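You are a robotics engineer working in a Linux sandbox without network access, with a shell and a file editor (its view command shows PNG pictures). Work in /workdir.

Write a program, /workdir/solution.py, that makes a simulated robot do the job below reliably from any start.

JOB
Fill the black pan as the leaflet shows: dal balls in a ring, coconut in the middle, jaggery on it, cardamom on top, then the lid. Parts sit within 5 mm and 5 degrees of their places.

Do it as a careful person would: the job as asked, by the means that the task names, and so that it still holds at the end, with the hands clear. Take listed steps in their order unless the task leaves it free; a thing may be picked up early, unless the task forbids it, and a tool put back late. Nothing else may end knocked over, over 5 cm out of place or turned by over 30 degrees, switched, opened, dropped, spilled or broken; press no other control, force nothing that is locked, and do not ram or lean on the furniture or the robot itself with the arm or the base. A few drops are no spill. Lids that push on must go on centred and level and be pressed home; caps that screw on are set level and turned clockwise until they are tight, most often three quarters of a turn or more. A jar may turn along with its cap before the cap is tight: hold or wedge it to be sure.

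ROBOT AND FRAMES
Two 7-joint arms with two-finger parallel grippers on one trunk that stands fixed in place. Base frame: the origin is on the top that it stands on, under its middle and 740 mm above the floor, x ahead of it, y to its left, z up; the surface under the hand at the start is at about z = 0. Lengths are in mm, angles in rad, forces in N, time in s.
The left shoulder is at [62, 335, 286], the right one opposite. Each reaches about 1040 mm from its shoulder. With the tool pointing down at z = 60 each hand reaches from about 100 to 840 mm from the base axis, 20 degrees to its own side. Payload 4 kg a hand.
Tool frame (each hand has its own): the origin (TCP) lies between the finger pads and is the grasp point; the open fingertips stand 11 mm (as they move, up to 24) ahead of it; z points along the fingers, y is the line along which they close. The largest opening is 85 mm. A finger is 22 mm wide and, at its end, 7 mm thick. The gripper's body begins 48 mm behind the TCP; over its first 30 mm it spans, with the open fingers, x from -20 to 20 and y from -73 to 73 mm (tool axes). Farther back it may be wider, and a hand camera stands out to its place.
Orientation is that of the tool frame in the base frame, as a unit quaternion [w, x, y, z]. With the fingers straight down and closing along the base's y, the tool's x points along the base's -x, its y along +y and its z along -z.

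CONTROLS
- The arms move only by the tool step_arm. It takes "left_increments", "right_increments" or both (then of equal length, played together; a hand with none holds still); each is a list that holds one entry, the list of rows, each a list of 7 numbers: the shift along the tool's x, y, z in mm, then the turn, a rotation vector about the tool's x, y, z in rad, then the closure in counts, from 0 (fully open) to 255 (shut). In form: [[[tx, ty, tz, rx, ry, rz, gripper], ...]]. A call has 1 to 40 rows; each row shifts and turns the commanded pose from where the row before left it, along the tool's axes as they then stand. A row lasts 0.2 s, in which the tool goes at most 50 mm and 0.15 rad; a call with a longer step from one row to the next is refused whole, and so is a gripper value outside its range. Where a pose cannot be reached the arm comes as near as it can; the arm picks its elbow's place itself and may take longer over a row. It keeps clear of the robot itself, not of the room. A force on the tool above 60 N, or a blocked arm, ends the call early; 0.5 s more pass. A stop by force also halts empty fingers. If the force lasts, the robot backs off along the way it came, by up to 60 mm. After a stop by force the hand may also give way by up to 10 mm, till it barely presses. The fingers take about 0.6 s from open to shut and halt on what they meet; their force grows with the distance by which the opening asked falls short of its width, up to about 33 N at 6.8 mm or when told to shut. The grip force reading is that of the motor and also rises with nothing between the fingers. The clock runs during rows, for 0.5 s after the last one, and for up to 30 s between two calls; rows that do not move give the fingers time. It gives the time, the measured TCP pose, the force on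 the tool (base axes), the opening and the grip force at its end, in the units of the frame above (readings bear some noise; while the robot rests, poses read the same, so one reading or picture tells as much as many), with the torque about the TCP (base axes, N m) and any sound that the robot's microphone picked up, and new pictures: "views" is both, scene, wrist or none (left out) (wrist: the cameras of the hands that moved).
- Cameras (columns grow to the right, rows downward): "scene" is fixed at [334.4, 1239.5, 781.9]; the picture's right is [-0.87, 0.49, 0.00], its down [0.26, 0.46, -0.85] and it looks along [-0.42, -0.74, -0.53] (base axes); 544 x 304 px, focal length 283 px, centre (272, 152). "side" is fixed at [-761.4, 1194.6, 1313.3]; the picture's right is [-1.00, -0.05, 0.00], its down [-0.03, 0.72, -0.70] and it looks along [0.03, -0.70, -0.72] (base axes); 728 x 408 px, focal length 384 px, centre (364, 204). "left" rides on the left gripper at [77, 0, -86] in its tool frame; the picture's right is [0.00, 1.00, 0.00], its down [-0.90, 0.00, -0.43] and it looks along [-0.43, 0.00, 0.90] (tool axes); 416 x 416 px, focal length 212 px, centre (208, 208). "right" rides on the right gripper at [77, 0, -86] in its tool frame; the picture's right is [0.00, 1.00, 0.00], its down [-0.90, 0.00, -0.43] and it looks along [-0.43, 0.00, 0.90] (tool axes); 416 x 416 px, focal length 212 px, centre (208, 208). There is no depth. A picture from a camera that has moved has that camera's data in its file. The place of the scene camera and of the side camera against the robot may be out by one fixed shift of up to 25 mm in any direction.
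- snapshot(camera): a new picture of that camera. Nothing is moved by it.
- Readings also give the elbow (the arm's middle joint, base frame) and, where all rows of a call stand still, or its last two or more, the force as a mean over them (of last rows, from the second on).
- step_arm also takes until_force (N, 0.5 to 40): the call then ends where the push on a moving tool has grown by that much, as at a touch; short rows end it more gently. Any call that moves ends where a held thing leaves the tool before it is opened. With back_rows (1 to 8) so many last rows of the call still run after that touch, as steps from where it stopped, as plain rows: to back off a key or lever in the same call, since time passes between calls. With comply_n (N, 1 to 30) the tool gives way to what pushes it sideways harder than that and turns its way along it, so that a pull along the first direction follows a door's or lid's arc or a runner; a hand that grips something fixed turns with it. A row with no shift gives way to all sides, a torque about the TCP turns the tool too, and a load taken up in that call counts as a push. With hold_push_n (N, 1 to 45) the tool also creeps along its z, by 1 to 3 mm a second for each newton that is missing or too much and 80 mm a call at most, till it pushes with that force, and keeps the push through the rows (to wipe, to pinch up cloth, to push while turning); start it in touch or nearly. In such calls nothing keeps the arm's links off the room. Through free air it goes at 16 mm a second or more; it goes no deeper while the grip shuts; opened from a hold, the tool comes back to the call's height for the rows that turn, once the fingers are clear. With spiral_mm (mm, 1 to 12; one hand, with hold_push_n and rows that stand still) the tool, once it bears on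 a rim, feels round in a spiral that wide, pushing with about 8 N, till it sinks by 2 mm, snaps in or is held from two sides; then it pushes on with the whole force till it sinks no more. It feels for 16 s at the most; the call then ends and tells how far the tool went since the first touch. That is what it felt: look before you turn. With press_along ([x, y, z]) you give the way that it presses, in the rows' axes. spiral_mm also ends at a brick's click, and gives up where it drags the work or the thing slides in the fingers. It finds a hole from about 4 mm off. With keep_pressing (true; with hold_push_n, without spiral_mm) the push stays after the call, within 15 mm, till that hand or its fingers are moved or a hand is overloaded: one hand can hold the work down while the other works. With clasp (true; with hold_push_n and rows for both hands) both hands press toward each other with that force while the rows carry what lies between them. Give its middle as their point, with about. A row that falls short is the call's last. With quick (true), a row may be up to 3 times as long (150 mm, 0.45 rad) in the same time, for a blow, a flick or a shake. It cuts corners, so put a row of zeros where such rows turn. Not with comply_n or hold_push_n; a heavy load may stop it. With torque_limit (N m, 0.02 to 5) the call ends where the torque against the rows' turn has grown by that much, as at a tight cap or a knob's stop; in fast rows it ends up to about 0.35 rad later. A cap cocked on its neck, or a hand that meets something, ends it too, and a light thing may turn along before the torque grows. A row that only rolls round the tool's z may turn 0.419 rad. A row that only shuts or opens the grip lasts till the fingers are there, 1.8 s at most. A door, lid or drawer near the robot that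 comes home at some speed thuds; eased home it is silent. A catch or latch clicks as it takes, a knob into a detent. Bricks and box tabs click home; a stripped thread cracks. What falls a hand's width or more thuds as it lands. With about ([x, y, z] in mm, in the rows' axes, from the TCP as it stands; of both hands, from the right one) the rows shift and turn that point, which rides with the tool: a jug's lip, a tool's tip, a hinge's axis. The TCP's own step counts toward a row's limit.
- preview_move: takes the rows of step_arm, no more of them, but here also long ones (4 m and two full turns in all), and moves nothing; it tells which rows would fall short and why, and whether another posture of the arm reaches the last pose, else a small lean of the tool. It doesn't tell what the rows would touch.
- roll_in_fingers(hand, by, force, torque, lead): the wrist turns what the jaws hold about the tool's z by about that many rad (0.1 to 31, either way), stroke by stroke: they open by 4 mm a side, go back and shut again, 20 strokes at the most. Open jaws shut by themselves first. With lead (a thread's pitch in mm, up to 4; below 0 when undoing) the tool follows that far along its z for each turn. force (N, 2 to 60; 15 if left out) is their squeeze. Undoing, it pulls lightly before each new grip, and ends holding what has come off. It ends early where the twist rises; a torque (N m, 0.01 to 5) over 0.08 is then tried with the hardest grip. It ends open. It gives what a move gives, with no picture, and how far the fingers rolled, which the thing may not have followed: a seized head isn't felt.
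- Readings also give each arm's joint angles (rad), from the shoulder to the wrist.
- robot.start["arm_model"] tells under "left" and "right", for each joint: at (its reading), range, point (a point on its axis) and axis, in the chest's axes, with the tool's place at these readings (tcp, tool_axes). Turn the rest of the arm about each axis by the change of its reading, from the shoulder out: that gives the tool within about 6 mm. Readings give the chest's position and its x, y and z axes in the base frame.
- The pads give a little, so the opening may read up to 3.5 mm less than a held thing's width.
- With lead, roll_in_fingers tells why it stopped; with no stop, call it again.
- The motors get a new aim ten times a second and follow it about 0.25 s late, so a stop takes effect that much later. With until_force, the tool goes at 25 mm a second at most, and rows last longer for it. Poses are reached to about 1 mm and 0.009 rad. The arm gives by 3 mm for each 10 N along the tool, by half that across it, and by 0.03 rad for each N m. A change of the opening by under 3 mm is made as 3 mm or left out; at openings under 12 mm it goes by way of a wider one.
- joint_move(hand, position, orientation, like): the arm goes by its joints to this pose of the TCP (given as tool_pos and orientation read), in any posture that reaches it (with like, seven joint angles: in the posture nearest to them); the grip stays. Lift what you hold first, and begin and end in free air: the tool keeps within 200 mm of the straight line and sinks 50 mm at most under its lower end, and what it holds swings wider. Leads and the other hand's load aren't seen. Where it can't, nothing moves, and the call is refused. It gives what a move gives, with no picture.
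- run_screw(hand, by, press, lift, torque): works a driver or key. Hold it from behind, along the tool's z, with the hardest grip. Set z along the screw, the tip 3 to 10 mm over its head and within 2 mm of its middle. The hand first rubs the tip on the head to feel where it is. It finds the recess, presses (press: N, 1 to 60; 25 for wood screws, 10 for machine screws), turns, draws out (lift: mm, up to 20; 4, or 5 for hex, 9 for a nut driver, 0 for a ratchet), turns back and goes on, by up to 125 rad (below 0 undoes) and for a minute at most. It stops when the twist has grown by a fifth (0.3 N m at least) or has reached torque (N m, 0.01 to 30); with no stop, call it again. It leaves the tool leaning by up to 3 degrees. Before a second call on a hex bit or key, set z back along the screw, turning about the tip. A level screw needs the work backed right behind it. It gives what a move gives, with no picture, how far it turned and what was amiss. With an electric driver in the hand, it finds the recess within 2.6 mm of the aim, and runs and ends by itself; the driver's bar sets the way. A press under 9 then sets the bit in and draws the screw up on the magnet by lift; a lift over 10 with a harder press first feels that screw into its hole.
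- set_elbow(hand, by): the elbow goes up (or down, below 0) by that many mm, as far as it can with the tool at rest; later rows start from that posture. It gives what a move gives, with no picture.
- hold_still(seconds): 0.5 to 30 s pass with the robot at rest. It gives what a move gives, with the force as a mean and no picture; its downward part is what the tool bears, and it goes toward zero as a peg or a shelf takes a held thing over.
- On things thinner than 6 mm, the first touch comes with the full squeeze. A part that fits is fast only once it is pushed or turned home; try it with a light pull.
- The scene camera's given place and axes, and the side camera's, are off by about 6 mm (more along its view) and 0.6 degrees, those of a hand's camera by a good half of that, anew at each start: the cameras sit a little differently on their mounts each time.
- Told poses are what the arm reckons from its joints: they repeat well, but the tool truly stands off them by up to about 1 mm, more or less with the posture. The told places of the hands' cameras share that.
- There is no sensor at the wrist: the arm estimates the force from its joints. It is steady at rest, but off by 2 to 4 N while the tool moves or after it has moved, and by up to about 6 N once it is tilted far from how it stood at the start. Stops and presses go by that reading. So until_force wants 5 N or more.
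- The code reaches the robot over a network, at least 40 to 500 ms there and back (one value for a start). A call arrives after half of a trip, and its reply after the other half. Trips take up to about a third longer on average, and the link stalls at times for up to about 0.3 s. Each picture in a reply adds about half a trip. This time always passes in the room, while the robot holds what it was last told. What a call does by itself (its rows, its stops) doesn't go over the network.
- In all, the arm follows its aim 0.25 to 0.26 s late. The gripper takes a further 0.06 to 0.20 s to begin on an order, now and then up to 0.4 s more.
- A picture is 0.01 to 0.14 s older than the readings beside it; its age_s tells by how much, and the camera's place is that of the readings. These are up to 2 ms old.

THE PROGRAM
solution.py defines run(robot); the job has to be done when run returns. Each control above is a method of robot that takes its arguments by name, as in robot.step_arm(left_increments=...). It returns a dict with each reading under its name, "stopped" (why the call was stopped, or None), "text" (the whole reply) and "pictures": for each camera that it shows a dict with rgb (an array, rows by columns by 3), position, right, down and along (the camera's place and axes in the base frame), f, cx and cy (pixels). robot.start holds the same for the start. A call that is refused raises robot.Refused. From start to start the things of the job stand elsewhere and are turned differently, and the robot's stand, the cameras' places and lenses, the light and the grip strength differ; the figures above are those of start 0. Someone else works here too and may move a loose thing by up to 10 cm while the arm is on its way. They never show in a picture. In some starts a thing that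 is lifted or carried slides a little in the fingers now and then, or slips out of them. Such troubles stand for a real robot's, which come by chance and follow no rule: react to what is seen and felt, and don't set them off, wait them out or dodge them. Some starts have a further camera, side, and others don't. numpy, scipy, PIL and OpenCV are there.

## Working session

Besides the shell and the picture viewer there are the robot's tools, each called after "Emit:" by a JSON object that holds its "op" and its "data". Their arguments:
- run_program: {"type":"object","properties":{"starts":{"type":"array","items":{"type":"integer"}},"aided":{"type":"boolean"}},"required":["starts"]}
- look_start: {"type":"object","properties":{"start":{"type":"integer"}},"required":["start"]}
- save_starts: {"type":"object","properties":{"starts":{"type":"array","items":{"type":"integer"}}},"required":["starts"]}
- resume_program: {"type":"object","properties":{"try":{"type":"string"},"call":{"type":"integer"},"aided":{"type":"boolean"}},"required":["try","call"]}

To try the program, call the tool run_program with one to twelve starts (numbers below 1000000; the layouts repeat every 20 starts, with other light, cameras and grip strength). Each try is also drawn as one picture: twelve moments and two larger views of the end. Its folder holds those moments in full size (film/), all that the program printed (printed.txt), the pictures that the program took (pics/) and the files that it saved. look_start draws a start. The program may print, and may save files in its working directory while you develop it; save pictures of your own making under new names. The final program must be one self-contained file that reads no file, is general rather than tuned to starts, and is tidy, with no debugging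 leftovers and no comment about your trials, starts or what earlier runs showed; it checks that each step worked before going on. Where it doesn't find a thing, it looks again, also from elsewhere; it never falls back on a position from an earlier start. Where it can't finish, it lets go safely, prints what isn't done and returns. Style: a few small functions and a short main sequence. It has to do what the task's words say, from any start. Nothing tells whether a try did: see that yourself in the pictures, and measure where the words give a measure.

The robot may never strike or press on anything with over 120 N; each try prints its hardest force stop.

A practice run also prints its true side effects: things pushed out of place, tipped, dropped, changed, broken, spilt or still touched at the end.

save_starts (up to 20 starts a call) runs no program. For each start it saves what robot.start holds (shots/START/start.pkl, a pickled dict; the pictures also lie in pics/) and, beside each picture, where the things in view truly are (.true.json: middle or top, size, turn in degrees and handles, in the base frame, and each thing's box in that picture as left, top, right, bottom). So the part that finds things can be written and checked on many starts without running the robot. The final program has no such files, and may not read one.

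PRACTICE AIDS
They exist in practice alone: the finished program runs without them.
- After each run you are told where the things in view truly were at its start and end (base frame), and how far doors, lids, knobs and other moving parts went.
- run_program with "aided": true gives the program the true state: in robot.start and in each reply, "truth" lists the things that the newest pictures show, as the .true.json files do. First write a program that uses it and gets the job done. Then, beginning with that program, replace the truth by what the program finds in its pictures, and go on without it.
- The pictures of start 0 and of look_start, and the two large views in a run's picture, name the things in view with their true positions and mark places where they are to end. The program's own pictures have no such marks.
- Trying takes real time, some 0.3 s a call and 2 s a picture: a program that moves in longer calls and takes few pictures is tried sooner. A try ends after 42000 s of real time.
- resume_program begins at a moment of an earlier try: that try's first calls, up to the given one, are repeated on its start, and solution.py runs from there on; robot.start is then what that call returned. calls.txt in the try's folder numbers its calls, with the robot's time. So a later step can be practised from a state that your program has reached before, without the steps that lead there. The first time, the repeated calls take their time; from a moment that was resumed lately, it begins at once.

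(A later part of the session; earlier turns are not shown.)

Emit:
{"op": "run_program", "data": {"starts": [1,4,6,8,9,10,16,18,20,25,27,36], "aided": true}}

```text
start 1: the program ran to its end; ended at 328 s after 177 calls; force stops 0; side effects: none; picture: runs/013_start1/film.png
truly, at the start (base frame, mm): black puran pan middle [405.0, 175.0, 25.0], turned -90.0 degrees; dal ball middle [283.0, -60.0, 21.0], turned 90.0 degrees; dal ball middle [283.0, -135.0, 21.0], turned 140.0 degrees; dal ball middle [358.0, -60.0, 21.0], turned -170.0 degrees; dal ball middle [358.0, -135.0, 21.0], turned -120.0 degrees; dal ball middle [433.0, -60.0, 21.0], turned -70.0 degrees; dal ball middle [433.0, -135.0, 21.0], turned -20.0 degrees; coconut cake middle [423.0, -235.0, 14.0], turned 90.0 degrees; jaggery block middle [336.0, -212.0, 15.0], turned 90.0 degrees; large cardamom middle [475.0, -248.0, 16.0], turned 98.0 degrees; glass lid middle [359.0, 431.0, 34.0], turned -90.0 degrees; ingredient tray middle [358.0, -160.0, 9.0], turned -90.0 degrees; puran leaflet middle [645.0, 11.0, 133.0], turned -90.0 degrees; orange t-shirt middle [377.0, -468.0, 36.0], its own corners (two of the hem, then the upper outer ends) [[373.0, -389.0, 5.0], [381.0, -461.0, 5.0], [279.0, -517.0, 5.0], [454.0, -413.0, 5.0]], the middle of its top edge [355.0, -552.0, 9.0], 21% lying open; washing basket middle [368.0, -465.0, 40.0], turned -180.0 degrees
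truly, at the end (base frame, mm): black puran pan middle [405.0, 175.0, 25.0], turned -90.0 degrees; dal ball middle [428.0, 175.0, 22.0], turned 94.0 degrees; dal ball middle [311.0, 106.0, 22.0], turned 154.0 degrees; dal ball middle [348.0, -46.0, 24.0], turned -172.0 degrees; dal ball middle [370.0, 72.0, 22.0], turned 142.0 degrees; dal ball middle [310.0, 173.0, 22.0], turned -111.0 degrees; dal ball middle [430.0, 107.0, 22.0], turned -53.0 degrees; coconut cake middle [370.0, 140.0, 15.0], turned 117.0 degrees; jaggery block middle [371.0, 140.0, 36.0], turned 109.0 degrees; large cardamom middle [466.0, -248.0, 10.0], turned 96.0 degrees; glass lid middle [370.0, 140.0, 76.0], turned -90.0 degrees; orange t-shirt middle [377.0, -468.0, 36.0], its own corners (two of the hem, then the upper outer ends) [[373.0, -389.0, 5.0], [381.0, -461.0, 5.0], [279.0, -517.0, 5.0], [454.0, -413.0, 5.0]], the middle of its top edge [355.0, -552.0, 9.0], 21% lying open; washing basket middle [368.0, -465.0, 40.0], turned -180.0 degrees; puran leaflet middle [645.0, 11.0, 133.0], turned -90.0 degrees; ingredient tray middle [358.0, -160.0, 9.0], turned -90.0 degrees
STOP stopped in row 1 (right hand): the held thing left the tool; the commanded pose is now the measured one
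dal ball [1.2, 42.0, 2.2, 42.0] 1.8 [ 0.5  0.  -0.8] [-1.3  0.2 -1.1] [-1.8  0.5] 22.0 0 [0.848, 0.735, -0.208, 1.176, 0.155, 1.241, 2.026]
STOP stopped in row 1 (right hand): the held thing left the tool; the commanded pose is now the measured one
dal ball [35.0, 40.8, 0.1, 41.6] 0.0 [0.2 0.1 0.1] [ 0.   0.1 -0.2] [ 58. -34.] 22.0 0 [0.873, 0.731, -0.143, 1.168, 0.098, 1.248, 2.073]
dal ball [4.7, 43.2, 4.2, 43.2] 3.6 [ 0.4  0.8 -0.6] [-0.  -1.5 -0.2] [-0.2 -1.5] 22.0 0 [0.899, 0.726, -0.096, 1.176, 0.066, 1.237, 2.089]
dal ball [4.8, 43.6, 4.8, 43.6] 4.5 [ 0.3 -0.1 -0.7] [0.9 0.4 0.4] [0.8 0.5] 22.0 0 [0.897, 0.737, -0.096, 1.159, 0.066, 1.255, 2.093]
dal ball [4.3, 43.6, 4.7, 43.6] 4.5 [0.6 0.1 0.1] [0.  0.1 0.6] [0. 1.] 22.0 0 [0.941, 0.731, -0.016, 1.162, 0.016, 1.253, 2.126]
dal ball [4.3, 43.6, 4.6, 43.6] 4.4 [ 0.   0.8 -0.2] [0.  1.2 1. ] [0.2 1.5] 22.0 0 [0.967, 0.726, 0.042, 1.169, -0.026, 1.248, 2.155]
coconut cake [4.1, 46.4, 5.4, 46.4] 5.6 [0.3 1.  0. ] [0.2 0.1 0.6] [0. 0.] 15.0 0 [0.913, 0.73, -0.058, 1.166, 0.035, 1.246, 2.115]
jaggery block [3.8, 39.2, 4.4, 39.2] 3.9 [0.  0.6 0.3] [ 0.8 -0.6  0.1] [1. 0.] 36.0 0 [0.922, 0.723, -0.038, 1.175, 0.021, 1.239, 2.124]
([466.0, -248.0, 10.0], 96.0, 26)
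([466.0, -248.0, 10.0], 96.0, 26)
{'name': 'glass lid', 'centre': [370.0, 139.0, 114.0], 'size': [242.0, 242.0, 67.0], 'yaw': -90.0, 'tilt': 0, 'foot_top_z': [80.0, 148.0]} [369.99821433 139.99821433]
STOP stopped in row 14 (left hand): the force on the tool changed by as much as was asked; the commanded pose now l
[370.6 140.4 110. ] [-0.3 -1.6 -2.6] [-0.1 -1.8 -2.3]
{'name': 'glass lid', 'centre': [370.0, 140.0, 76.0], 'size': [242.0, 242.0, 67.0], 'yaw': -90.0, 'tilt': 0, 'foot_top_z': [42.0, 109.0]} [369.99821433 139.99821433]

start 4: the program ran to its end; ended at 273 s after 177 calls; force stops 0; side effects: none; picture: runs/013_start4/film.png
truly, at the start (base frame, mm): black puran pan middle [358.0, 113.0, 25.0], turned -90.0 degrees; dal ball middle [226.0, -115.0, 21.0], turned 90.0 degrees; dal ball middle [225.0, -190.0, 21.0], turned 140.0 degrees; dal ball middle [301.0, -115.0, 21.0], turned -170.0 degrees; dal ball middle [300.0, -190.0, 21.0], turned -120.0 degrees; dal ball middle [376.0, -116.0, 21.0], turned -70.0 degrees; dal ball middle [375.0, -191.0, 21.0], turned -20.0 degrees; coconut cake middle [365.0, -291.0, 14.0], turned 90.0 degrees; jaggery block middle [278.0, -267.0, 15.0], turned 90.0 degrees; large cardamom middle [324.0, -372.0, 9.0], turned 2.0 degrees; glass lid middle [315.0, 368.0, 34.0], turned -90.0 degrees; puran leaflet middle [596.0, -54.0, 133.0], turned -90.0 degrees; ingredient tray middle [300.0, -215.0, 9.0], turned -90.0 degrees; orange t-shirt middle [328.0, -518.0, 36.0], its own corners (two of the hem, then the upper outer ends) [[323.0, -439.0, 5.0], [331.0, -511.0, 5.0], [229.0, -567.0, 5.0], [404.0, -463.0, 5.0]], the middle of its top edge [305.0, -602.0, 9.0], 21% lying open; washing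 basket middle [318.0, -515.0, 40.0], turned -180.0 degrees
truly, at the end (base frame, mm): black puran pan middle [358.0, 113.0, 25.0], turned -90.0 degrees; dal ball middle [383.0, 112.0, 22.0], turned 93.0 degrees; dal ball middle [263.0, 44.0, 22.0], turned 154.0 degrees; dal ball middle [325.0, 147.0, 22.0], turned 82.0 degrees; dal ball middle [324.0, 10.0, 22.0], turned 144.0 degrees; dal ball middle [264.0, 113.0, 22.0], turned -110.0 degrees; dal ball middle [384.0, 43.0, 22.0], turned -49.0 degrees; coconut cake middle [323.0, 77.0, 15.0], turned 125.0 degrees; jaggery block middle [323.0, 77.0, 36.0], turned 116.0 degrees; large cardamom middle [324.0, -373.0, 8.0], turned 3.0 degrees; glass lid middle [323.0, 76.0, 76.0], turned -91.0 degrees; puran leaflet middle [596.0, -54.0, 133.0], turned -90.0 degrees; orange t-shirt middle [328.0, -518.0, 36.0], its own corners (two of the hem, then the upper outer ends) [[323.0, -439.0, 5.0], [331.0, -511.0, 5.0], [229.0, -567.0, 5.0], [404.0, -463.0, 5.0]], the middle of its top edge [305.0, -602.0, 9.0], 21% lying open; washing basket middle [318.0, -515.0, 40.0], turned -180.0 degrees; ingredient tray middle [300.0, -215.0, 9.0], turned -90.0 degrees
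dal ball [4.6, 43.1, 3.9, 43.1] 3.4 [ 0.6 -0.2 -0.6] [ 0.4 -0.4 -0.2] [ 0.2 -0.5] 22.0 0 [0.81, 0.567, -0.223, 1.491, 0.133, 1.1, 2.035]
dal ball [3.2, 43.7, 3.2, 43.7] 3.9 [-0.2  1.1 -0. ] [ 1.1 -0.2 -0.1] [2. 0.] 22.0 0 [0.887, 0.56, -0.101, 1.491, 0.061, 1.1, 2.096]
dal ball [3.9, 43.1, 4.4, 43.1] 4.2 [-0.6  0.1 -0. ] [-0.   0.6  0.6] [0.8 0.5] 22.0 0 [0.911, 0.555, -0.059, 1.494, 0.033, 1.096, 2.117]
dal ball [3.0, 44.0, 2.8, 44.0] 2.9 [ 0.7 -0.7  0.2] [-0.5 -1.1  0.5] [-0.2  0.5] 22.0 0 [0.925, 0.557, -0.033, 1.489, 0.017, 1.101, 2.131]
dal ball [4.0, 43.7, 3.6, 43.7] 4.0 [-0.1  0.   0.3] [0.9 0.3 0.4] [1. 1.] 22.0 0 [0.979, 0.546, 0.042, 1.506, -0.019, 1.084, 2.157]
dal ball [2.7, 44.0, 3.2, 44.0] 2.7 [-0.6  0.3  1. ] [ 0.4 -0.5  0.7] [ 1.2 -0.5] 22.0 0 [0.977, 0.552, 0.042, 1.499, -0.021, 1.093, 2.157]
coconut cake [3.4, 48.7, 3.1, 48.7] 3.2 [ 0.1 -0.2  0.3] [0.3 0.  0.6] [ 0. -1.] 15.0 0 [0.878, 0.557, -0.11, 1.497, 0.059, 1.089, 2.096]
STOP stopped in row 1 (right hand): the held thing left the tool; the commanded pose is now the measured one
jaggery block [19.2, 38.1, 0.4, 39.2] 17.5 [0.7 0.6 1.1] [ 0.9 -0.5  0.1] [ 0. -1.] 36.0 0 [0.855, 0.56, -0.148, 1.489, 0.086, 1.1, 2.07]
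([324.0, -373.0, 8.0], 3.0, 40)
([324.0, -373.0, 8.0], 3.0, 40)
{'name': 'glass lid', 'centre': [322.0, 77.0, 115.0], 'size': [242.0, 242.0, 67.0], 'yaw': -91.0, 'tilt': 1, 'foot_top_z': [80.0, 151.0]} [322.99821433  77.99821433]
STOP stopped in row 12 (left hand): the force on the tool changed by as much as was asked; the commanded pose now l
[322.9  77.2 110.3] [-0.7 -1.2 -3.4] [ 0.3  0.  -3.3]
{'name': 'glass lid', 'centre': [323.0, 76.0, 76.0], 'size': [242.0, 242.0, 67.0], 'yaw': -91.0, 'tilt': 0, 'foot_top_z': [42.0, 109.0]} [322.99821433  77.99821433]

start 6: the program ran to its end; ended at 313 s after 177 calls; force stops 0; side effects: none; picture: runs/013_start6/film.png
truly, at the start (base frame, mm): black puran pan middle [403.0, 85.0, 25.0], turned -90.0 degrees; dal ball middle [267.0, -168.0, 21.0], turned 94.0 degrees; dal ball middle [273.0, -243.0, 21.0], turned 144.0 degrees; dal ball middle [341.0, -162.0, 21.0], turned -166.0 degrees; dal ball middle [347.0, -237.0, 21.0], turned -116.0 degrees; dal ball middle [416.0, -156.0, 21.0], turned -66.0 degrees; dal ball middle [422.0, -231.0, 21.0], turned -16.0 degrees; coconut cake middle [420.0, -332.0, 14.0], turned 94.0 degrees; jaggery block middle [331.0, -316.0, 15.0], turned 94.0 degrees; large cardamom middle [333.0, -385.0, 8.0], turned 137.0 degrees; glass lid middle [358.0, 340.0, 34.0], turned -90.0 degrees; orange t-shirt middle [378.0, -568.0, 36.0], its own corners (two of the hem, then the upper outer ends) [[373.0, -489.0, 5.0], [381.0, -561.0, 5.0], [279.0, -617.0, 5.0], [454.0, -513.0, 5.0]], the middle of its top edge [355.0, -652.0, 9.0], 21% lying open; puran leaflet middle [643.0, -80.0, 133.0], turned -90.0 degrees; washing basket middle [368.0, -565.0, 40.0],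 turned -180.0 degrees; ingredient tray middle [349.0, -262.0, 9.0], turned -86.0 degrees
truly, at the end (base frame, mm): black puran pan middle [333.0, 136.0, 25.0], turned -89.0 degrees; dal ball middle [238.0, 134.0, 22.0], turned 53.0 degrees; dal ball middle [357.0, 67.0, 22.0], turned 118.0 degrees; dal ball middle [297.0, 168.0, 22.0], turned 100.0 degrees; dal ball middle [300.0, 31.0, 22.0], turned 163.0 degrees; dal ball middle [358.0, 135.0, 22.0], turned -35.0 degrees; dal ball middle [238.0, 66.0, 22.0], turned 25.0 degrees; coconut cake middle [299.0, 100.0, 15.0], turned 140.0 degrees; jaggery block middle [298.0, 102.0, 36.0], turned 138.0 degrees; large cardamom middle [333.0, -385.0, 8.0], turned 137.0 degrees; glass lid middle [294.0, 105.0, 79.0], turned -89.0 degrees; orange t-shirt middle [378.0, -568.0, 36.0], its own corners (two of the hem, then the upper outer ends) [[373.0, -489.0, 5.0], [381.0, -561.0, 5.0], [279.0, -617.0, 5.0], [454.0, -513.0, 5.0]], the middle of its top edge [355.0, -652.0, 9.0], 21% lying open; washing basket middle [368.0, -565.0, 40.0], turned -180.0 degrees; ingredient tray middle [349.0, -262.0, 9.0], turned -86.0 degrees; puran leaflet middle [643.0, -80.0, 133.0], turned -90.0 degrees
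dal ball [2.3, 43.6, 2.4, 43.6] 2.1 [-0.3 -0.7 -0.4] [ 0.5  0.2 -0.3] [ 1.2 -0.9] 22.0 0 [0.888, 0.576, -0.215, 1.473, 0.133, 1.103, 2.025]
dal ball [2.4, 43.2, 2.4, 43.2] 2.6 [0.6 0.5 0.4] [ 0.2 -1.1  0.2] [ 0.6 -0.4] 22.0 0 [0.941, 0.569, -0.126, 1.473, 0.08, 1.1, 2.08]
dal ball [2.6, 43.2, 2.7, 43.2] 2.0 [ 0.7 -0.1  0.5] [ 1.6 -0.6  0.4] [-0.3  0.2] 22.0 0 [0.997, 0.569, -0.028, 1.466, 0.016, 1.112, 2.133]
dal ball [2.5, 43.6, 2.9, 43.6] 3.1 [ 0.4 -0.3 -0.4] [-0.8  1.3 -0.1] [-0.5  1.1] 22.0 0 [0.972, 0.571, -0.073, 1.468, 0.044, 1.11, 2.107]
dal ball [2.6, 43.6, 2.4, 43.6] 3.1 [-0.5 -0.6 -0.3] [ 1.  -0.   0.9] [ 0.2 -0.4] 22.0 0 [1.018, 0.567, 0.0, 1.471, 0.003, 1.105, 2.14]
dal ball [2.7, 43.6, 2.7, 43.6] 3.0 [ 0.1 -0.   1.7] [-0.2  0.3  1.4] [-1.   0.1] 22.0 0 [0.977, 0.565, -0.068, 1.477, 0.045, 1.101, 2.108]
coconut cake [2.6, 48.0, 2.7, 48.0] 1.9 [-0.1 -0.1  0.2] [ 1.3 -0.7  0.6] [ 1.4 -0.4] 15.0 0 [0.939, 0.572, -0.127, 1.468, 0.075, 1.108, 2.079]
jaggery block [2.1, 39.3, 2.2, 39.3] 2.5 [0.  0.8 0.8] [-0.4  1.   0.3] [0.4 1.6] 36.0 0 [0.918, 0.571, -0.171, 1.475, 0.112, 1.1, 2.046]
([333.0, -385.0, 8.0], 137.0, 0)
([333.0, -385.0, 8.0], 137.0, 0)
{'name': 'glass lid', 'centre': [296.0, 103.0, 113.0], 'size': [242.0, 242.0, 67.0], 'yaw': -90.0, 'tilt': 7, 'foot_top_z': [59.0, 166.0]} [297.61441066 100.39267988]
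STOP stopped in row 8 (left hand): the force on the tool changed by as much as was asked; the commanded pose now li
[296.5 102.  118.4] [ 0.  -1.3 -2.2] [-3.2  0.3 -1.6]
{'name': 'glass lid', 'centre': [294.0, 105.0, 79.0], 'size': [242.0, 242.0, 67.0], 'yaw': -89.0, 'tilt': 3, 'foot_top_z': [36.0, 121.0]} [297.61441066 100.39267988]

start 8: the program ran to its end; ended at 258 s after 177 calls; force stops 0; side effects: none; picture: runs/013_start8/film.png
truly, at the start (base frame, mm): black puran pan middle [411.0, 118.0, 25.0], turned -92.0 degrees; dal ball middle [286.0, -121.0, 21.0], turned 89.0 degrees; dal ball middle [284.0, -196.0, 21.0], turned 139.0 degrees; dal ball middle [361.0, -123.0, 21.0], turned -171.0 degrees; dal ball middle [359.0, -198.0, 21.0], turned -121.0 degrees; dal ball middle [436.0, -125.0, 21.0], turned -71.0 degrees; dal ball middle [434.0, -200.0, 21.0], turned -21.0 degrees; coconut cake middle [422.0, -299.0, 14.0], turned 89.0 degrees; jaggery block middle [336.0, -275.0, 15.0], turned 89.0 degrees; large cardamom middle [288.0, -303.0, 8.0], turned -110.0 degrees; glass lid middle [373.0, 374.0, 34.0], turned -92.0 degrees; puran leaflet middle [647.0, -53.0, 133.0], turned -92.0 degrees; ingredient tray middle [359.0, -223.0, 9.0], turned -91.0 degrees; orange t-shirt middle [378.0, -518.0, 36.0], its own corners (two of the hem, then the upper outer ends) [[373.0, -439.0, 5.0], [381.0, -511.0, 5.0], [279.0, -567.0, 5.0], [454.0, -463.0, 5.0]], the middle of its top edge [355.0, -602.0, 9.0], 21% lying open; washing basket middle [368.0, -515.0, 40.0], turned -180.0 degrees
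truly, at the end (base frame, mm): black puran pan middle [411.0, 118.0, 25.0], turned -92.0 degrees; dal ball middle [436.0, 116.0, 22.0], turned -81.0 degrees; dal ball middle [313.0, 52.0, 22.0], turned -19.0 degrees; dal ball middle [378.0, 152.0, 22.0], turned 87.0 degrees; dal ball middle [361.0, -192.0, 21.0], turned -117.0 degrees; dal ball middle [316.0, 122.0, 22.0], turned -107.0 degrees; dal ball middle [434.0, 47.0, 22.0], turned -45.0 degrees; coconut cake middle [374.0, 84.0, 15.0], turned 122.0 degrees; jaggery block middle [375.0, 84.0, 36.0], turned 115.0 degrees; large cardamom middle [288.0, -303.0, 8.0], turned -110.0 degrees; glass lid middle [376.0, 84.0, 76.0], turned -91.0 degrees; orange t-shirt middle [378.0, -518.0, 36.0], its own corners (two of the hem, then the upper outer ends) [[373.0, -439.0, 5.0], [381.0, -511.0, 5.0], [279.0, -567.0, 5.0], [454.0, -463.0, 5.0]], the middle of its top edge [355.0, -602.0, 9.0], 21% lying open; washing basket middle [368.0, -515.0, 40.0], turned -180.0 degrees; puran leaflet middle [647.0, -53.0, 133.0], turned -92.0 degrees; ingredient tray middle [359.0, -223.0, 9.0], turned -91.0 degrees
STOP stopped in row 1 (right hand): the held thing left the tool; the commanded pose is now the measured one
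dal ball [10.9, 42.4, 0.0, 41.6] 0.5 [ 0.   0.2 -0.6] [ 0.1 -0.6 -0.3] [ 0.3 -0.6] 22.0 0 [0.829, 0.63, -0.082, 1.361, 0.056, 1.152, 2.098]
STOP stopped in row 15 (right hand): the force on the tool changed by as much as was asked; the commanded pose now 
dal ball [4.0, 43.6, 3.8, 43.6] 3.6 [ 0.   0.1 -0.7] [1.1 0.1 5.3] [ 0.8 -1.2] 22.0 0 [0.867, 0.627, -0.016, 1.367, 0.01, 1.145, 2.126]
dal ball [4.0, 43.6, 3.9, 43.6] 3.7 [ 0.4 -0.1 -0.4] [ 0.   1.1 -0.3] [-0.3  1.2] 22.0 0 [0.888, 0.628, 0.026, 1.354, -0.021, 1.161, 2.164]
dal ball [3.9, 43.2, 3.8, 43.2] 3.6 [-0.5  0.5  0.3] [-0.1  0.6  0.6] [-0.9  0.2] 22.0 0 [0.932, 0.62, 0.098, 1.374, -0.065, 1.143, 2.185]
STOP stopped in row 3 (right hand): the held thing left the tool; the commanded pose is now the measured one
dal ball [4.1, 43.2, 3.6, 43.2] 0.0 [ 0.4 -0.1 -0.6] [ 0.3 -0.3 -0.5] [-59.4  36.7] 22.0 0 [0.899, 0.627, 0.045, 1.367, -0.03, 1.148, 2.164]
dal ball [4.0, 43.2, 4.8, 43.2] 3.6 [-0.9 -0.8 -0.9] [ 0.4 -0.6  0.4] [ 0.7 -0.7] 22.0 0 [0.894, 0.625, 0.037, 1.363, -0.026, 1.154, 2.166]
coconut cake [2.7, 48.4, 2.7, 48.4] 2.3 [0.1 0.1 0.9] [-0.6 -0.4  1.2] [-0.8 -0.2] 15.0 0 [0.833, 0.625, -0.066, 1.367, 0.038, 1.147, 2.11]
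STOP stopped in row 11 (right hand): the force on the tool changed by as much as was asked; the commanded pose now 
jaggery block [3.8, 39.2, 4.0, 39.2] 3.9 [-0.5  0.2  0.3] [ 0.  -0.2  0.5] [ 0.2 -0.2] 36.0 0 [0.829, 0.63, -0.075, 1.36, 0.045, 1.154, 2.107]
([288.0, -303.0, 8.0], -110.0, 0)
([288.0, -303.0, 8.0], -110.0, 0)
{'name': 'glass lid', 'centre': [375.0, 84.0, 113.0], 'size': [242.0, 242.0, 67.0], 'yaw': -91.0, 'tilt': 0, 'foot_top_z': [80.0, 147.0]} [374.79799177  84.24108118]
STOP stopped in row 12 (left hand): the force on the tool changed by as much as was asked; the commanded pose now l
[375.1  84.4 110.1] [-0.1  2.6 -4. ] [-0.8  1.2 -2.1]
{'name': 'glass lid', 'centre': [376.0, 84.0, 76.0], 'size': [242.0, 242.0, 67.0], 'yaw': -91.0, 'tilt': 0, 'foot_top_z': [42.0, 109.0]} [374.79799177  84.24108118]

start 9: the program ran to its end; ended at 334 s after 177 calls; force stops 0; side effects: none; picture: runs/013_start9/film.png
truly, at the start (base frame, mm): black puran pan middle [407.0, 41.0, 25.0], turned -94.0 degrees; dal ball middle [284.0, -212.0, 21.0], turned 85.0 degrees; dal ball middle [277.0, -286.0, 21.0], turned 135.0 degrees; dal ball middle [358.0, -218.0, 21.0], turned -175.0 degrees; dal ball middle [352.0, -293.0, 21.0], turned -125.0 degrees; dal ball middle [433.0, -225.0, 21.0], turned -75.0 degrees; dal ball middle [426.0, -300.0, 21.0], turned -25.0 degrees; coconut cake middle [408.0, -398.0, 14.0], turned 85.0 degrees; jaggery block middle [323.0, -368.0, 15.0], turned 85.0 degrees; large cardamom middle [357.0, -446.0, 8.0], turned 86.0 degrees; glass lid middle [381.0, 299.0, 34.0], turned -94.0 degrees; puran leaflet middle [634.0, -141.0, 133.0], turned -94.0 degrees; orange t-shirt middle [378.0, -618.0, 36.0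], its own corners (two of the hem, then the upper outer ends) [[373.0, -539.0, 5.0], [381.0, -611.0, 5.0], [279.0, -667.0, 5.0], [454.0, -563.0, 5.0]], the middle of its top edge [355.0, -702.0, 9.0], 21% lying open; washing basket middle [368.0, -615.0, 40.0], turned -180.0 degrees; ingredient tray middle [349.0, -318.0, 9.0], turned -95.0 degrees
truly, at the end (base frame, mm): black puran pan middle [407.0, 41.0, 25.0], turned -94.0 degrees; dal ball middle [433.0, 40.0, 22.0], turned -72.0 degrees; dal ball middle [308.0, -20.0, 22.0], turned -5.0 degrees; dal ball middle [374.0, 77.0, 22.0], turned 95.0 degrees; dal ball middle [366.0, -59.0, 22.0], turned 159.0 degrees; dal ball middle [311.0, 47.0, 22.0], turned -99.0 degrees; dal ball middle [426.0, -29.0, 22.0], turned -39.0 degrees; coconut cake middle [369.0, 9.0, 15.0], turned 128.0 degrees; jaggery block middle [371.0, 7.0, 36.0], turned 125.0 degrees; large cardamom middle [357.0, -446.0, 8.0], turned 86.0 degrees; glass lid middle [368.0, 8.0, 76.0], turned -94.0 degrees; puran leaflet middle [634.0, -141.0, 133.0], turned -94.0 degrees; orange t-shirt middle [378.0, -618.0, 36.0], its own corners (two of the hem, then the upper outer ends) [[373.0, -539.0, 5.0], [381.0, -611.0, 5.0], [279.0, -667.0, 5.0], [454.0, -563.0, 5.0]], the middle of its top edge [355.0, -702.0, 9.0], 21% lying open; washing basket middle [368.0, -615.0, 40.0], turned -180.0 degrees; ingredient tray middle [349.0, -318.0, 9.0], turned -95.0 degrees
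dal ball [3.0, 43.2, 3.8, 43.2] 2.8 [ 0.3 -0.5  0.1] [0.5 0.5 0.1] [1.3 1.2] 22.0 0 [0.764, 0.499, -0.023, 1.59, 0.016, 1.056, 2.136]
dal ball [3.2, 43.2, 2.9, 43.2] 3.1 [-0.2 -0.6  0.2] [-0.9 -0.9  0.3] [-0.5 -0.4] 22.0 0 [0.841, 0.499, 0.105, 1.592, -0.063, 1.058, 2.21]
dal ball [3.8, 43.2, 3.3, 43.2] 3.3 [-0.3  0.8  0.2] [-0.9 -0.6 -0. ] [-1.4 -0.1] 22.0 0 [0.813, 0.49, 0.049, 1.6, -0.021, 1.047, 2.161]
dal ball [3.6, 43.2, 4.0, 43.2] 4.2 [-0.   0.1  0.3] [0.2 1.  0.3] [0.4 1.7] 22.0 0 [0.77, 0.496, -0.016, 1.597, 0.014, 1.051, 2.126]
dal ball [4.1, 43.6, 4.5, 43.6] 4.0 [ 0.6 -0.1 -0.1] [ 0.3 -0.4  1.4] [1.2 1.3] 22.0 0 [0.78, 0.494, 0.003, 1.599, 0.002, 1.047, 2.143]
dal ball [3.6, 43.2, 3.7, 43.2] 3.7 [ 0.1 -0.1 -0.4] [-0.6  0.3  0.2] [-0.8  1.1] 22.0 0 [0.749, 0.49, -0.042, 1.606, 0.019, 1.037, 2.135]
coconut cake [3.0, 48.4, 2.3, 48.4] 2.7 [-0.4 -0.5  0.6] [-0.5  0.1  0.6] [-0.6  0.5] 15.0 0 [0.695, 0.501, -0.124, 1.592, 0.068, 1.051, 2.091]
jaggery block [2.6, 39.3, 2.7, 39.3] 2.9 [ 0.2  0.5 -0.7] [ 1.  -1.1  0.5] [ 1.4 -1.5] 36.0 0 [0.682, 0.506, -0.15, 1.592, 0.086, 1.054, 2.066]
([357.0, -446.0, 8.0], 86.0, 0)
([357.0, -446.0, 8.0], 86.0, 0)
{'name': 'glass lid', 'centre': [368.0, 9.0, 114.0], 'size': [242.0, 242.0, 67.0], 'yaw': -94.0, 'tilt': 1, 'foot_top_z': [79.0, 149.0]} [369.64187578   8.52507806]
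STOP stopped in row 13 (left hand): the force on the tool changed by as much as was asked; the commanded pose now l
[369.8   8.6 109.9] [-1.8 -0.6 -3. ] [-1.5  0.  -3.6]
{'name': 'glass lid', 'centre': [368.0, 8.0, 76.0], 'size': [242.0, 242.0, 67.0], 'yaw': -94.0, 'tilt': 0, 'foot_top_z': [42.0, 109.0]} [369.64187578   8.52507806]

start 10: the program ran to its end; ended at 271 s after 177 calls; force stops 0; side effects: none; picture: runs/013_start10/film.png
truly, at the start (base frame, mm): black puran pan middle [411.0, 124.0, 25.0], turned -90.0 degrees; dal ball middle [283.0, -110.0, 21.0], turned 90.0 degrees; dal ball middle [283.0, -185.0, 21.0], turned 140.0 degrees; dal ball middle [358.0, -110.0, 21.0], turned -170.0 degrees; dal ball middle [358.0, -185.0, 21.0], turned -120.0 degrees; dal ball middle [433.0, -110.0, 21.0], turned -70.0 degrees; dal ball middle [433.0, -185.0, 21.0], turned -20.0 degrees; coconut cake middle [423.0, -285.0, 14.0], turned 90.0 degrees; jaggery block middle [336.0, -262.0, 15.0], turned 90.0 degrees; large cardamom middle [267.0, -347.0, 8.0], turned -90.0 degrees; glass lid middle [366.0, 379.0, 34.0], turned -90.0 degrees; ingredient tray middle [358.0, -210.0, 9.0], turned -90.0 degrees; puran leaflet middle [651.0, -41.0, 133.0], turned -90.0 degrees; orange t-shirt middle [378.0, -518.0, 36.0], its own corners (two of the hem, then the upper outer ends) [[373.0, -439.0, 5.0], [381.0, -511.0, 5.0], [279.0, -567.0, 5.0], [454.0, -463.0, 5.0]], the middle of its top edge [355.0, -602.0, 9.0], 21% lying open; washing basket middle [368.0, -515.0, 40.0], turned -180.0 degrees
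truly, at the end (base frame, mm): black puran pan middle [411.0, 124.0, 25.0], turned -90.0 degrees; dal ball middle [436.0, 124.0, 22.0], turned -80.0 degrees; dal ball middle [316.0, 55.0, 22.0], turned -18.0 degrees; dal ball middle [376.0, 159.0, 22.0], turned 88.0 degrees; dal ball middle [376.0, 21.0, 22.0], turned 149.0 degrees; dal ball middle [315.0, 125.0, 22.0], turned -106.0 degrees; dal ball middle [435.0, 57.0, 22.0], turned -46.0 degrees; coconut cake middle [377.0, 89.0, 15.0], turned 121.0 degrees; jaggery block middle [336.0, -261.0, 15.0], turned 90.0 degrees; large cardamom middle [267.0, -347.0, 8.0], turned -90.0 degrees; glass lid middle [377.0, 88.0, 76.0], turned -90.0 degrees; orange t-shirt middle [378.0, -518.0, 36.0], its own corners (two of the hem, then the upper outer ends) [[373.0, -439.0, 5.0], [381.0, -511.0, 5.0], [279.0, -567.0, 5.0], [454.0, -463.0, 5.0]], the middle of its top edge [355.0, -602.0, 9.0], 21% lying open; washing basket middle [368.0, -515.0, 40.0], turned -180.0 degrees; puran leaflet middle [651.0, -41.0, 133.0], turned -90.0 degrees; ingredient tray middle [358.0, -210.0, 9.0], turned -90.0 degrees
STOP stopped in row 1 (right hand): the held thing left the tool; the commanded pose is now the measured one
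dal ball [1.4, 42.8, 1.3, 42.8] 1.8 [ 0.3  0.1 -0.1] [-0.2  0.4  0.5] [0.2 0.5] 22.0 0 [0.817, 0.641, -0.11, 1.342, 0.073, 1.161, 2.086]
dal ball [5.1, 43.6, 4.2, 43.6] 4.8 [ 1.2  0.6 -0.2] [ 0.  -1.2  0.4] [0. 1.] 22.0 0 [0.864, 0.642, -0.017, 1.332, 0.003, 1.168, 2.149]
dal ball [4.1, 43.6, 3.7, 43.6] 4.5 [ 0.5 -0.2  0.3] [0.1 1.3 0.4] [-1.2  1.5] 22.0 0 [0.899, 0.635, 0.044, 1.347, -0.037, 1.157, 2.169]
dal ball [3.7, 43.6, 3.2, 43.6] 3.2 [-0.7  0.2 -0.5] [-0.2 -0.2 -0.2] [-0.2  0.5] 22.0 0 [0.935, 0.635, 0.101, 1.346, -0.068, 1.164, 2.201]
dal ball [3.7, 43.6, 4.0, 43.6] 3.5 [0.6 0.4 0.8] [-0.4 -0.4  0.5] [0. 1.] 22.0 0 [0.937, 0.639, 0.099, 1.34, -0.059, 1.168, 2.183]
dal ball [3.7, 43.6, 3.5, 43.6] 3.6 [ 0.1 -0.1 -0.8] [-0.3  1.5 -0. ] [-0.8  2.5] 22.0 0 [0.902, 0.637, 0.047, 1.342, -0.037, 1.166, 2.168]
coconut cake [3.8, 48.0, 2.8, 48.0] 3.1 [ 0.1 -0.8 -0.1] [ 1.5 -0.8  0.6] [1. 0.] 15.0 0 [0.859, 0.646, -0.037, 1.328, 0.023, 1.176, 2.124]
STOP stopped in row 1 (right hand): the held thing left the tool; the commanded pose is now the measured one
jaggery block [24.7, 35.6, 0.2, 38.4] 0.0 [0.2 0.1 0.1] [-0.2  2.  -0.8] [ -40. -350.] 15.0 0 [0.843, 0.637, -0.065, 1.34, 0.042, 1.164, 2.11]
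([267.0, -347.0, 8.0], -90.0, 114)
([267.0, -347.0, 8.0], -90.0, 114)
{'name': 'glass lid', 'centre': [377.0, 89.0, 113.0], 'size': [242.0, 242.0, 67.0], 'yaw': -90.0, 'tilt': 0, 'foot_top_z': [79.0, 148.0]} [375.99821433  88.99821433]
STOP stopped in row 12 (left hand): the force on the tool changed by as much as was asked; the commanded pose now l
[376.9  88.5 111. ] [-0.5 -0.7 -4.4] [-0.6 -0.3 -3.7]
{'name': 'glass lid', 'centre': [377.0, 88.0, 76.0], 'size': [242.0, 242.0, 67.0], 'yaw': -90.0, 'tilt': 0, 'foot_top_z': [42.0, 109.0]} [375.99821433  88.99821433]

start 16: the program ran to its end; ended at 299 s after 177 calls; force stops 0; side effects: none; picture: runs/013_start16/film.png
truly, at the start (base frame, mm): black puran pan middle [338.0, 203.0, 25.0], turned -91.0 degrees; dal ball middle [233.0, -60.0, 21.0], turned 90.0 degrees; dal ball middle [233.0, -135.0, 21.0], turned 140.0 degrees; dal ball middle [308.0, -60.0, 21.0], turned -170.0 degrees; dal ball middle [308.0, -135.0, 21.0], turned -120.0 degrees; dal ball middle [383.0, -60.0, 21.0], turned -70.0 degrees; dal ball middle [383.0, -135.0, 21.0], turned -20.0 degrees; coconut cake middle [373.0, -235.0, 14.0], turned 90.0 degrees; jaggery block middle [286.0, -212.0, 15.0], turned 90.0 degrees; large cardamom middle [251.0, -321.0, 4.0], turned 73.0 degrees; glass lid middle [298.0, 459.0, 34.0], turned -91.0 degrees; puran leaflet middle [574.0, 33.0, 133.0], turned -91.0 degrees; ingredient tray middle [308.0, -160.0, 9.0], turned -90.0 degrees
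truly, at the end (base frame, mm): black puran pan middle [338.0, 203.0, 25.0], turned -91.0 degrees; dal ball middle [362.0, 202.0, 22.0], turned 87.0 degrees; dal ball middle [242.0, 134.0, 22.0], turned 146.0 degrees; dal ball middle [302.0, 237.0, 22.0], turned 76.0 degrees; dal ball middle [302.0, 99.0, 22.0], turned 136.0 degrees; dal ball middle [243.0, 203.0, 22.0], turned -116.0 degrees; dal ball middle [361.0, 133.0, 22.0], turned -57.0 degrees; coconut cake middle [302.0, 168.0, 15.0], turned 123.0 degrees; jaggery block middle [301.0, 169.0, 36.0], turned 111.0 degrees; large cardamom middle [251.0, -321.0, 4.0], turned 73.0 degrees; glass lid middle [304.0, 169.0, 76.0], turned -92.0 degrees; orange t-shirt middle [327.0, -468.0, 36.0], its own corners (two of the hem, then the upper outer ends) [[323.0, -389.0, 5.0], [331.0, -461.0, 5.0], [229.0, -517.0, 5.0], [404.0, -413.0, 5.0]], the middle of its top edge [305.0, -552.0, 9.0], 21% lying open; puran leaflet middle [574.0, 33.0, 133.0], turned -91.0 degrees; washing basket middle [318.0, -465.0, 40.0], turned 180.0 degrees; poli box back wall middle [258.0, 149.0, -178.0], turned to -0.0 degrees (shut 90.0, open 0.0); poli box right lid wing middle [364.0, 268.0, -178.0], turned to 0.0 degrees (shut 90.0, open 0.0)
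truly, parts that move: poli box back wall turns from 90 (shut) to 0 (open) degrees: -0 at the start, -0 to -0 on the way, -0 at the end; poli box right lid wing turns from 90 (shut) to 0 (open) degrees: 0 at the start, 0 to 0 on the way, 0 at the end; poli box lid turns from 90 (shut) to 0 (open) degrees: 0 at the start, 0 to 0 on the way, 0 at the end; poli box right side turns from 90 (shut) to 0 (open) degrees: 0 at the start, 0 to 0 on the way, 0 at the end; poli box left lid wing turns from 90 (shut) to 0 (open) degrees: 0 at the start, 0 to 0 on the way, 0 at the end; poli box front wall turns from 90 (shut) to 0 (open) degrees: -0 at the start, -0 to -0 on the way, -0 at the end; poli box inner wall turns from 90 (shut) to 0 (open) degrees: 0 at the start, 0 to 0 on the way, 0 at the end; poli box left side turns from 90 (shut) to 0 (open) degrees: 0 at the start, 0 to 0 on the way, 0 at the end
dal ball [3.3, 44.0, 2.5, 43.5] 3.3 [-0.8 -0.6 -0.1] [-1.  -0.2  0.4] [-0.7 -0.1] 22.0 0 [0.953, 0.717, -0.237, 1.21, 0.162, 1.227, 2.021]
dal ball [2.3, 43.5, 2.4, 43.5] 2.7 [ 0.1 -0.1 -0.3] [-1.3 -0.1  0.1] [-1.6 -0.6] 22.0 0 [1.005, 0.712, -0.133, 1.208, 0.089, 1.225, 2.079]
dal ball [3.2, 43.5, 2.7, 43.5] 3.2 [-0.2  0.1 -0.3] [-0.  -0.8  0.6] [-0.2 -1.2] 22.0 0 [1.018, 0.712, -0.108, 1.208, 0.072, 1.227, 2.089]
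dal ball [3.3, 43.5, 2.6, 43.5] 2.6 [0.9 0.1 0.4] [ 1.5 -0.3  0.7] [-0.  -1.2] 22.0 0 [1.035, 0.71, -0.072, 1.208, 0.047, 1.225, 2.108]
dal ball [2.1, 43.5, 2.4, 43.5] 2.4 [-0.3  0.  -0.2] [ 1.3  0.4 -0.2] [ 0.8 -0.6] 22.0 0 [1.08, 0.707, 0.01, 1.211, -0.009, 1.225, 2.147]
dal ball [2.8, 43.2, 2.6, 43.2] 3.9 [ 0.1 -0.3 -0.8] [-0.2  0.9 -0.4] [-0.5 -0.1] 22.0 0 [1.066, 0.707, -0.01, 1.21, 0.003, 1.227, 2.143]
coconut cake [2.2, 48.8, 1.6, 48.8] 1.9 [-0.6  0.9 -0.3] [-0.4 -0.4  0.2] [-0.4 -0.6] 15.0 0 [1.038, 0.705, -0.061, 1.216, 0.037, 1.218, 2.11]
jaggery block [3.8, 40.0, 3.6, 40.0] 3.8 [ 0.8  0.6 -0.9] [-1.  -0.  -0.8] [-1.4  0.4] 36.0 0 [1.035, 0.709, -0.086, 1.21, 0.066, 1.225, 2.089]
([251.0, -321.0, 4.0], 73.0, 114)
([251.0, -321.0, 4.0], 73.0, 114)
{'name': 'glass lid', 'centre': [301.0, 169.0, 115.0], 'size': [242.0, 242.0, 67.0], 'yaw': -92.0, 'tilt': 0, 'foot_top_z': [81.0, 149.0]} [302.39267988 168.61441066]
STOP stopped in row 12 (left hand): the force on the tool changed by as much as was asked; the commanded pose now l
[303.2 169.  110.3] [-1.6  0.2 -3.1] [ 0.2 -0.9 -4. ]
{'name': 'glass lid', 'centre': [304.0, 169.0, 76.0], 'size': [242.0, 242.0, 67.0], 'yaw': -92.0, 'tilt': 0, 'foot_top_z': [42.0, 109.0]} [302.39267988 168.61441066]

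start 18: the program ran to its end; ended at 324 s after 177 calls; force stops 0; side effects: none; picture: runs/013_start18/film.png
truly, at the start (base frame, mm): black puran pan middle [409.0, 74.0, 25.0], turned -90.0 degrees; dal ball middle [283.0, -160.0, 21.0], turned 90.0 degrees; dal ball middle [283.0, -235.0, 21.0], turned 140.0 degrees; dal ball middle [358.0, -160.0, 21.0], turned -170.0 degrees; dal ball middle [358.0, -235.0, 21.0], turned -120.0 degrees; dal ball middle [433.0, -160.0, 21.0], turned -70.0 degrees; dal ball middle [433.0, -235.0, 21.0], turned -20.0 degrees; coconut cake middle [423.0, -335.0, 14.0], turned 90.0 degrees; jaggery block middle [336.0, -312.0, 15.0], turned 90.0 degrees; large cardamom middle [414.0, -397.0, 9.0], turned 164.0 degrees; glass lid middle [366.0, 330.0, 34.0], turned -90.0 degrees; ingredient tray middle [358.0, -260.0, 9.0], turned -90.0 degrees; puran leaflet middle [648.0, -92.0, 133.0], turned -90.0 degrees; orange t-shirt middle [378.0, -568.0, 36.0], its own corners (two of the hem, then the upper outer ends) [[373.0, -489.0, 5.0], [381.0, -561.0, 5.0], [279.0, -617.0, 5.0], [454.0, -513.0, 5.0]], the middle of its top edge [355.0, -652.0, 9.0], 21% lying open; washing basket middle [368.0, -565.0, 40.0], turned -180.0 degrees
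truly, at the end (base frame, mm): black puran pan middle [409.0, 74.0, 25.0], turned -90.0 degrees; dal ball middle [433.0, 73.0, 22.0], turned -73.0 degrees; dal ball middle [314.0, 5.0, 22.0], turned -12.0 degrees; dal ball middle [374.0, 108.0, 22.0], turned 96.0 degrees; dal ball middle [373.0, -30.0, 22.0], turned 157.0 degrees; dal ball middle [314.0, 73.0, 22.0], turned -100.0 degrees; dal ball middle [435.0, 4.0, 22.0], turned -39.0 degrees; coconut cake middle [374.0, 39.0, 15.0], turned 126.0 degrees; jaggery block middle [374.0, 38.0, 36.0], turned 121.0 degrees; large cardamom middle [414.0, -397.0, 9.0], turned 164.0 degrees; glass lid middle [374.0, 39.0, 76.0], turned -90.0 degrees; puran leaflet middle [648.0, -92.0, 133.0], turned -90.0 degrees; orange t-shirt middle [378.0, -568.0, 36.0], its own corners (two of the hem, then the upper outer ends) [[373.0, -489.0, 5.0], [381.0, -561.0, 5.0], [279.0, -617.0, 5.0], [454.0, -513.0, 5.0]], the middle of its top edge [355.0, -652.0, 9.0], 21% lying open; washing basket middle [368.0, -565.0, 40.0], turned -180.0 degrees; ingredient tray middle [358.0, -260.0, 9.0], turned -90.0 degrees
STOP stopped in row 1 (right hand): the held thing left the tool; the commanded pose is now the measured one
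dal ball [13.4, 43.3, 3.9, 43.7] 4.3 [ 0.4 -0.1 -0.2] [-0.4 -0.5 -0.5] [-0.8 -0.5] 22.0 0 [0.754, 0.553, -0.094, 1.497, 0.052, 1.093, 2.107]
dal ball [4.9, 43.3, 4.4, 43.3] 4.4 [-0.3 -0.5 -0.6] [ 0.6 -0.2  0.5] [0. 0.] 22.0 0 [0.806, 0.545, -0.017, 1.51, 0.014, 1.082, 2.135]
dal ball [3.9, 43.7, 3.8, 43.7] 3.9 [0.1 0.  0.5] [-0.4 -0.3  0.7] [-0.2 -0.5] 22.0 0 [0.843, 0.548, 0.044, 1.501, -0.024, 1.093, 2.161]
dal ball [4.8, 43.7, 5.7, 43.7] 5.3 [-0.4 -0.4 -0.3] [0.4 0.5 0.4] [-0.2  0.5] 22.0 0 [0.866, 0.55, 0.075, 1.503, -0.04, 1.093, 2.176]
dal ball [3.1, 43.7, 3.4, 43.7] 3.3 [-0.1  0.  -0.7] [-1.2  0.5 -0.1] [-1.  0.] 22.0 0 [0.846, 0.552, 0.047, 1.499, -0.024, 1.094, 2.169]
STOP stopped in row 1 (right hand): the held thing left the tool; the commanded pose is now the measured one
dal ball [4.8, 42.9, 2.4, 43.3] 3.6 [-0.9  0.3 -0.1] [ 0.4 -0.1 -0.2] [ 1.2 -0.5] 22.0 0 [0.841, 0.55, 0.038, 1.497, -0.017, 1.098, 2.164]
STOP stopped in row 1 (right hand): the held thing left the tool; the commanded pose is now the measured one
coconut cake [2.1, 48.8, 1.5, 48.4] 0.0 [0.7 0.3 1.5] [1.  0.4 1. ] [0. 0.] 15.0 0 [0.777, 0.553, -0.066, 1.494, 0.044, 1.096, 2.107]
STOP stopped in row 1 (right hand): the held thing left the tool; the commanded pose is now the measured one
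STOP stopped in row 1 (right hand): the held thing left the tool; the commanded pose is now the measured one
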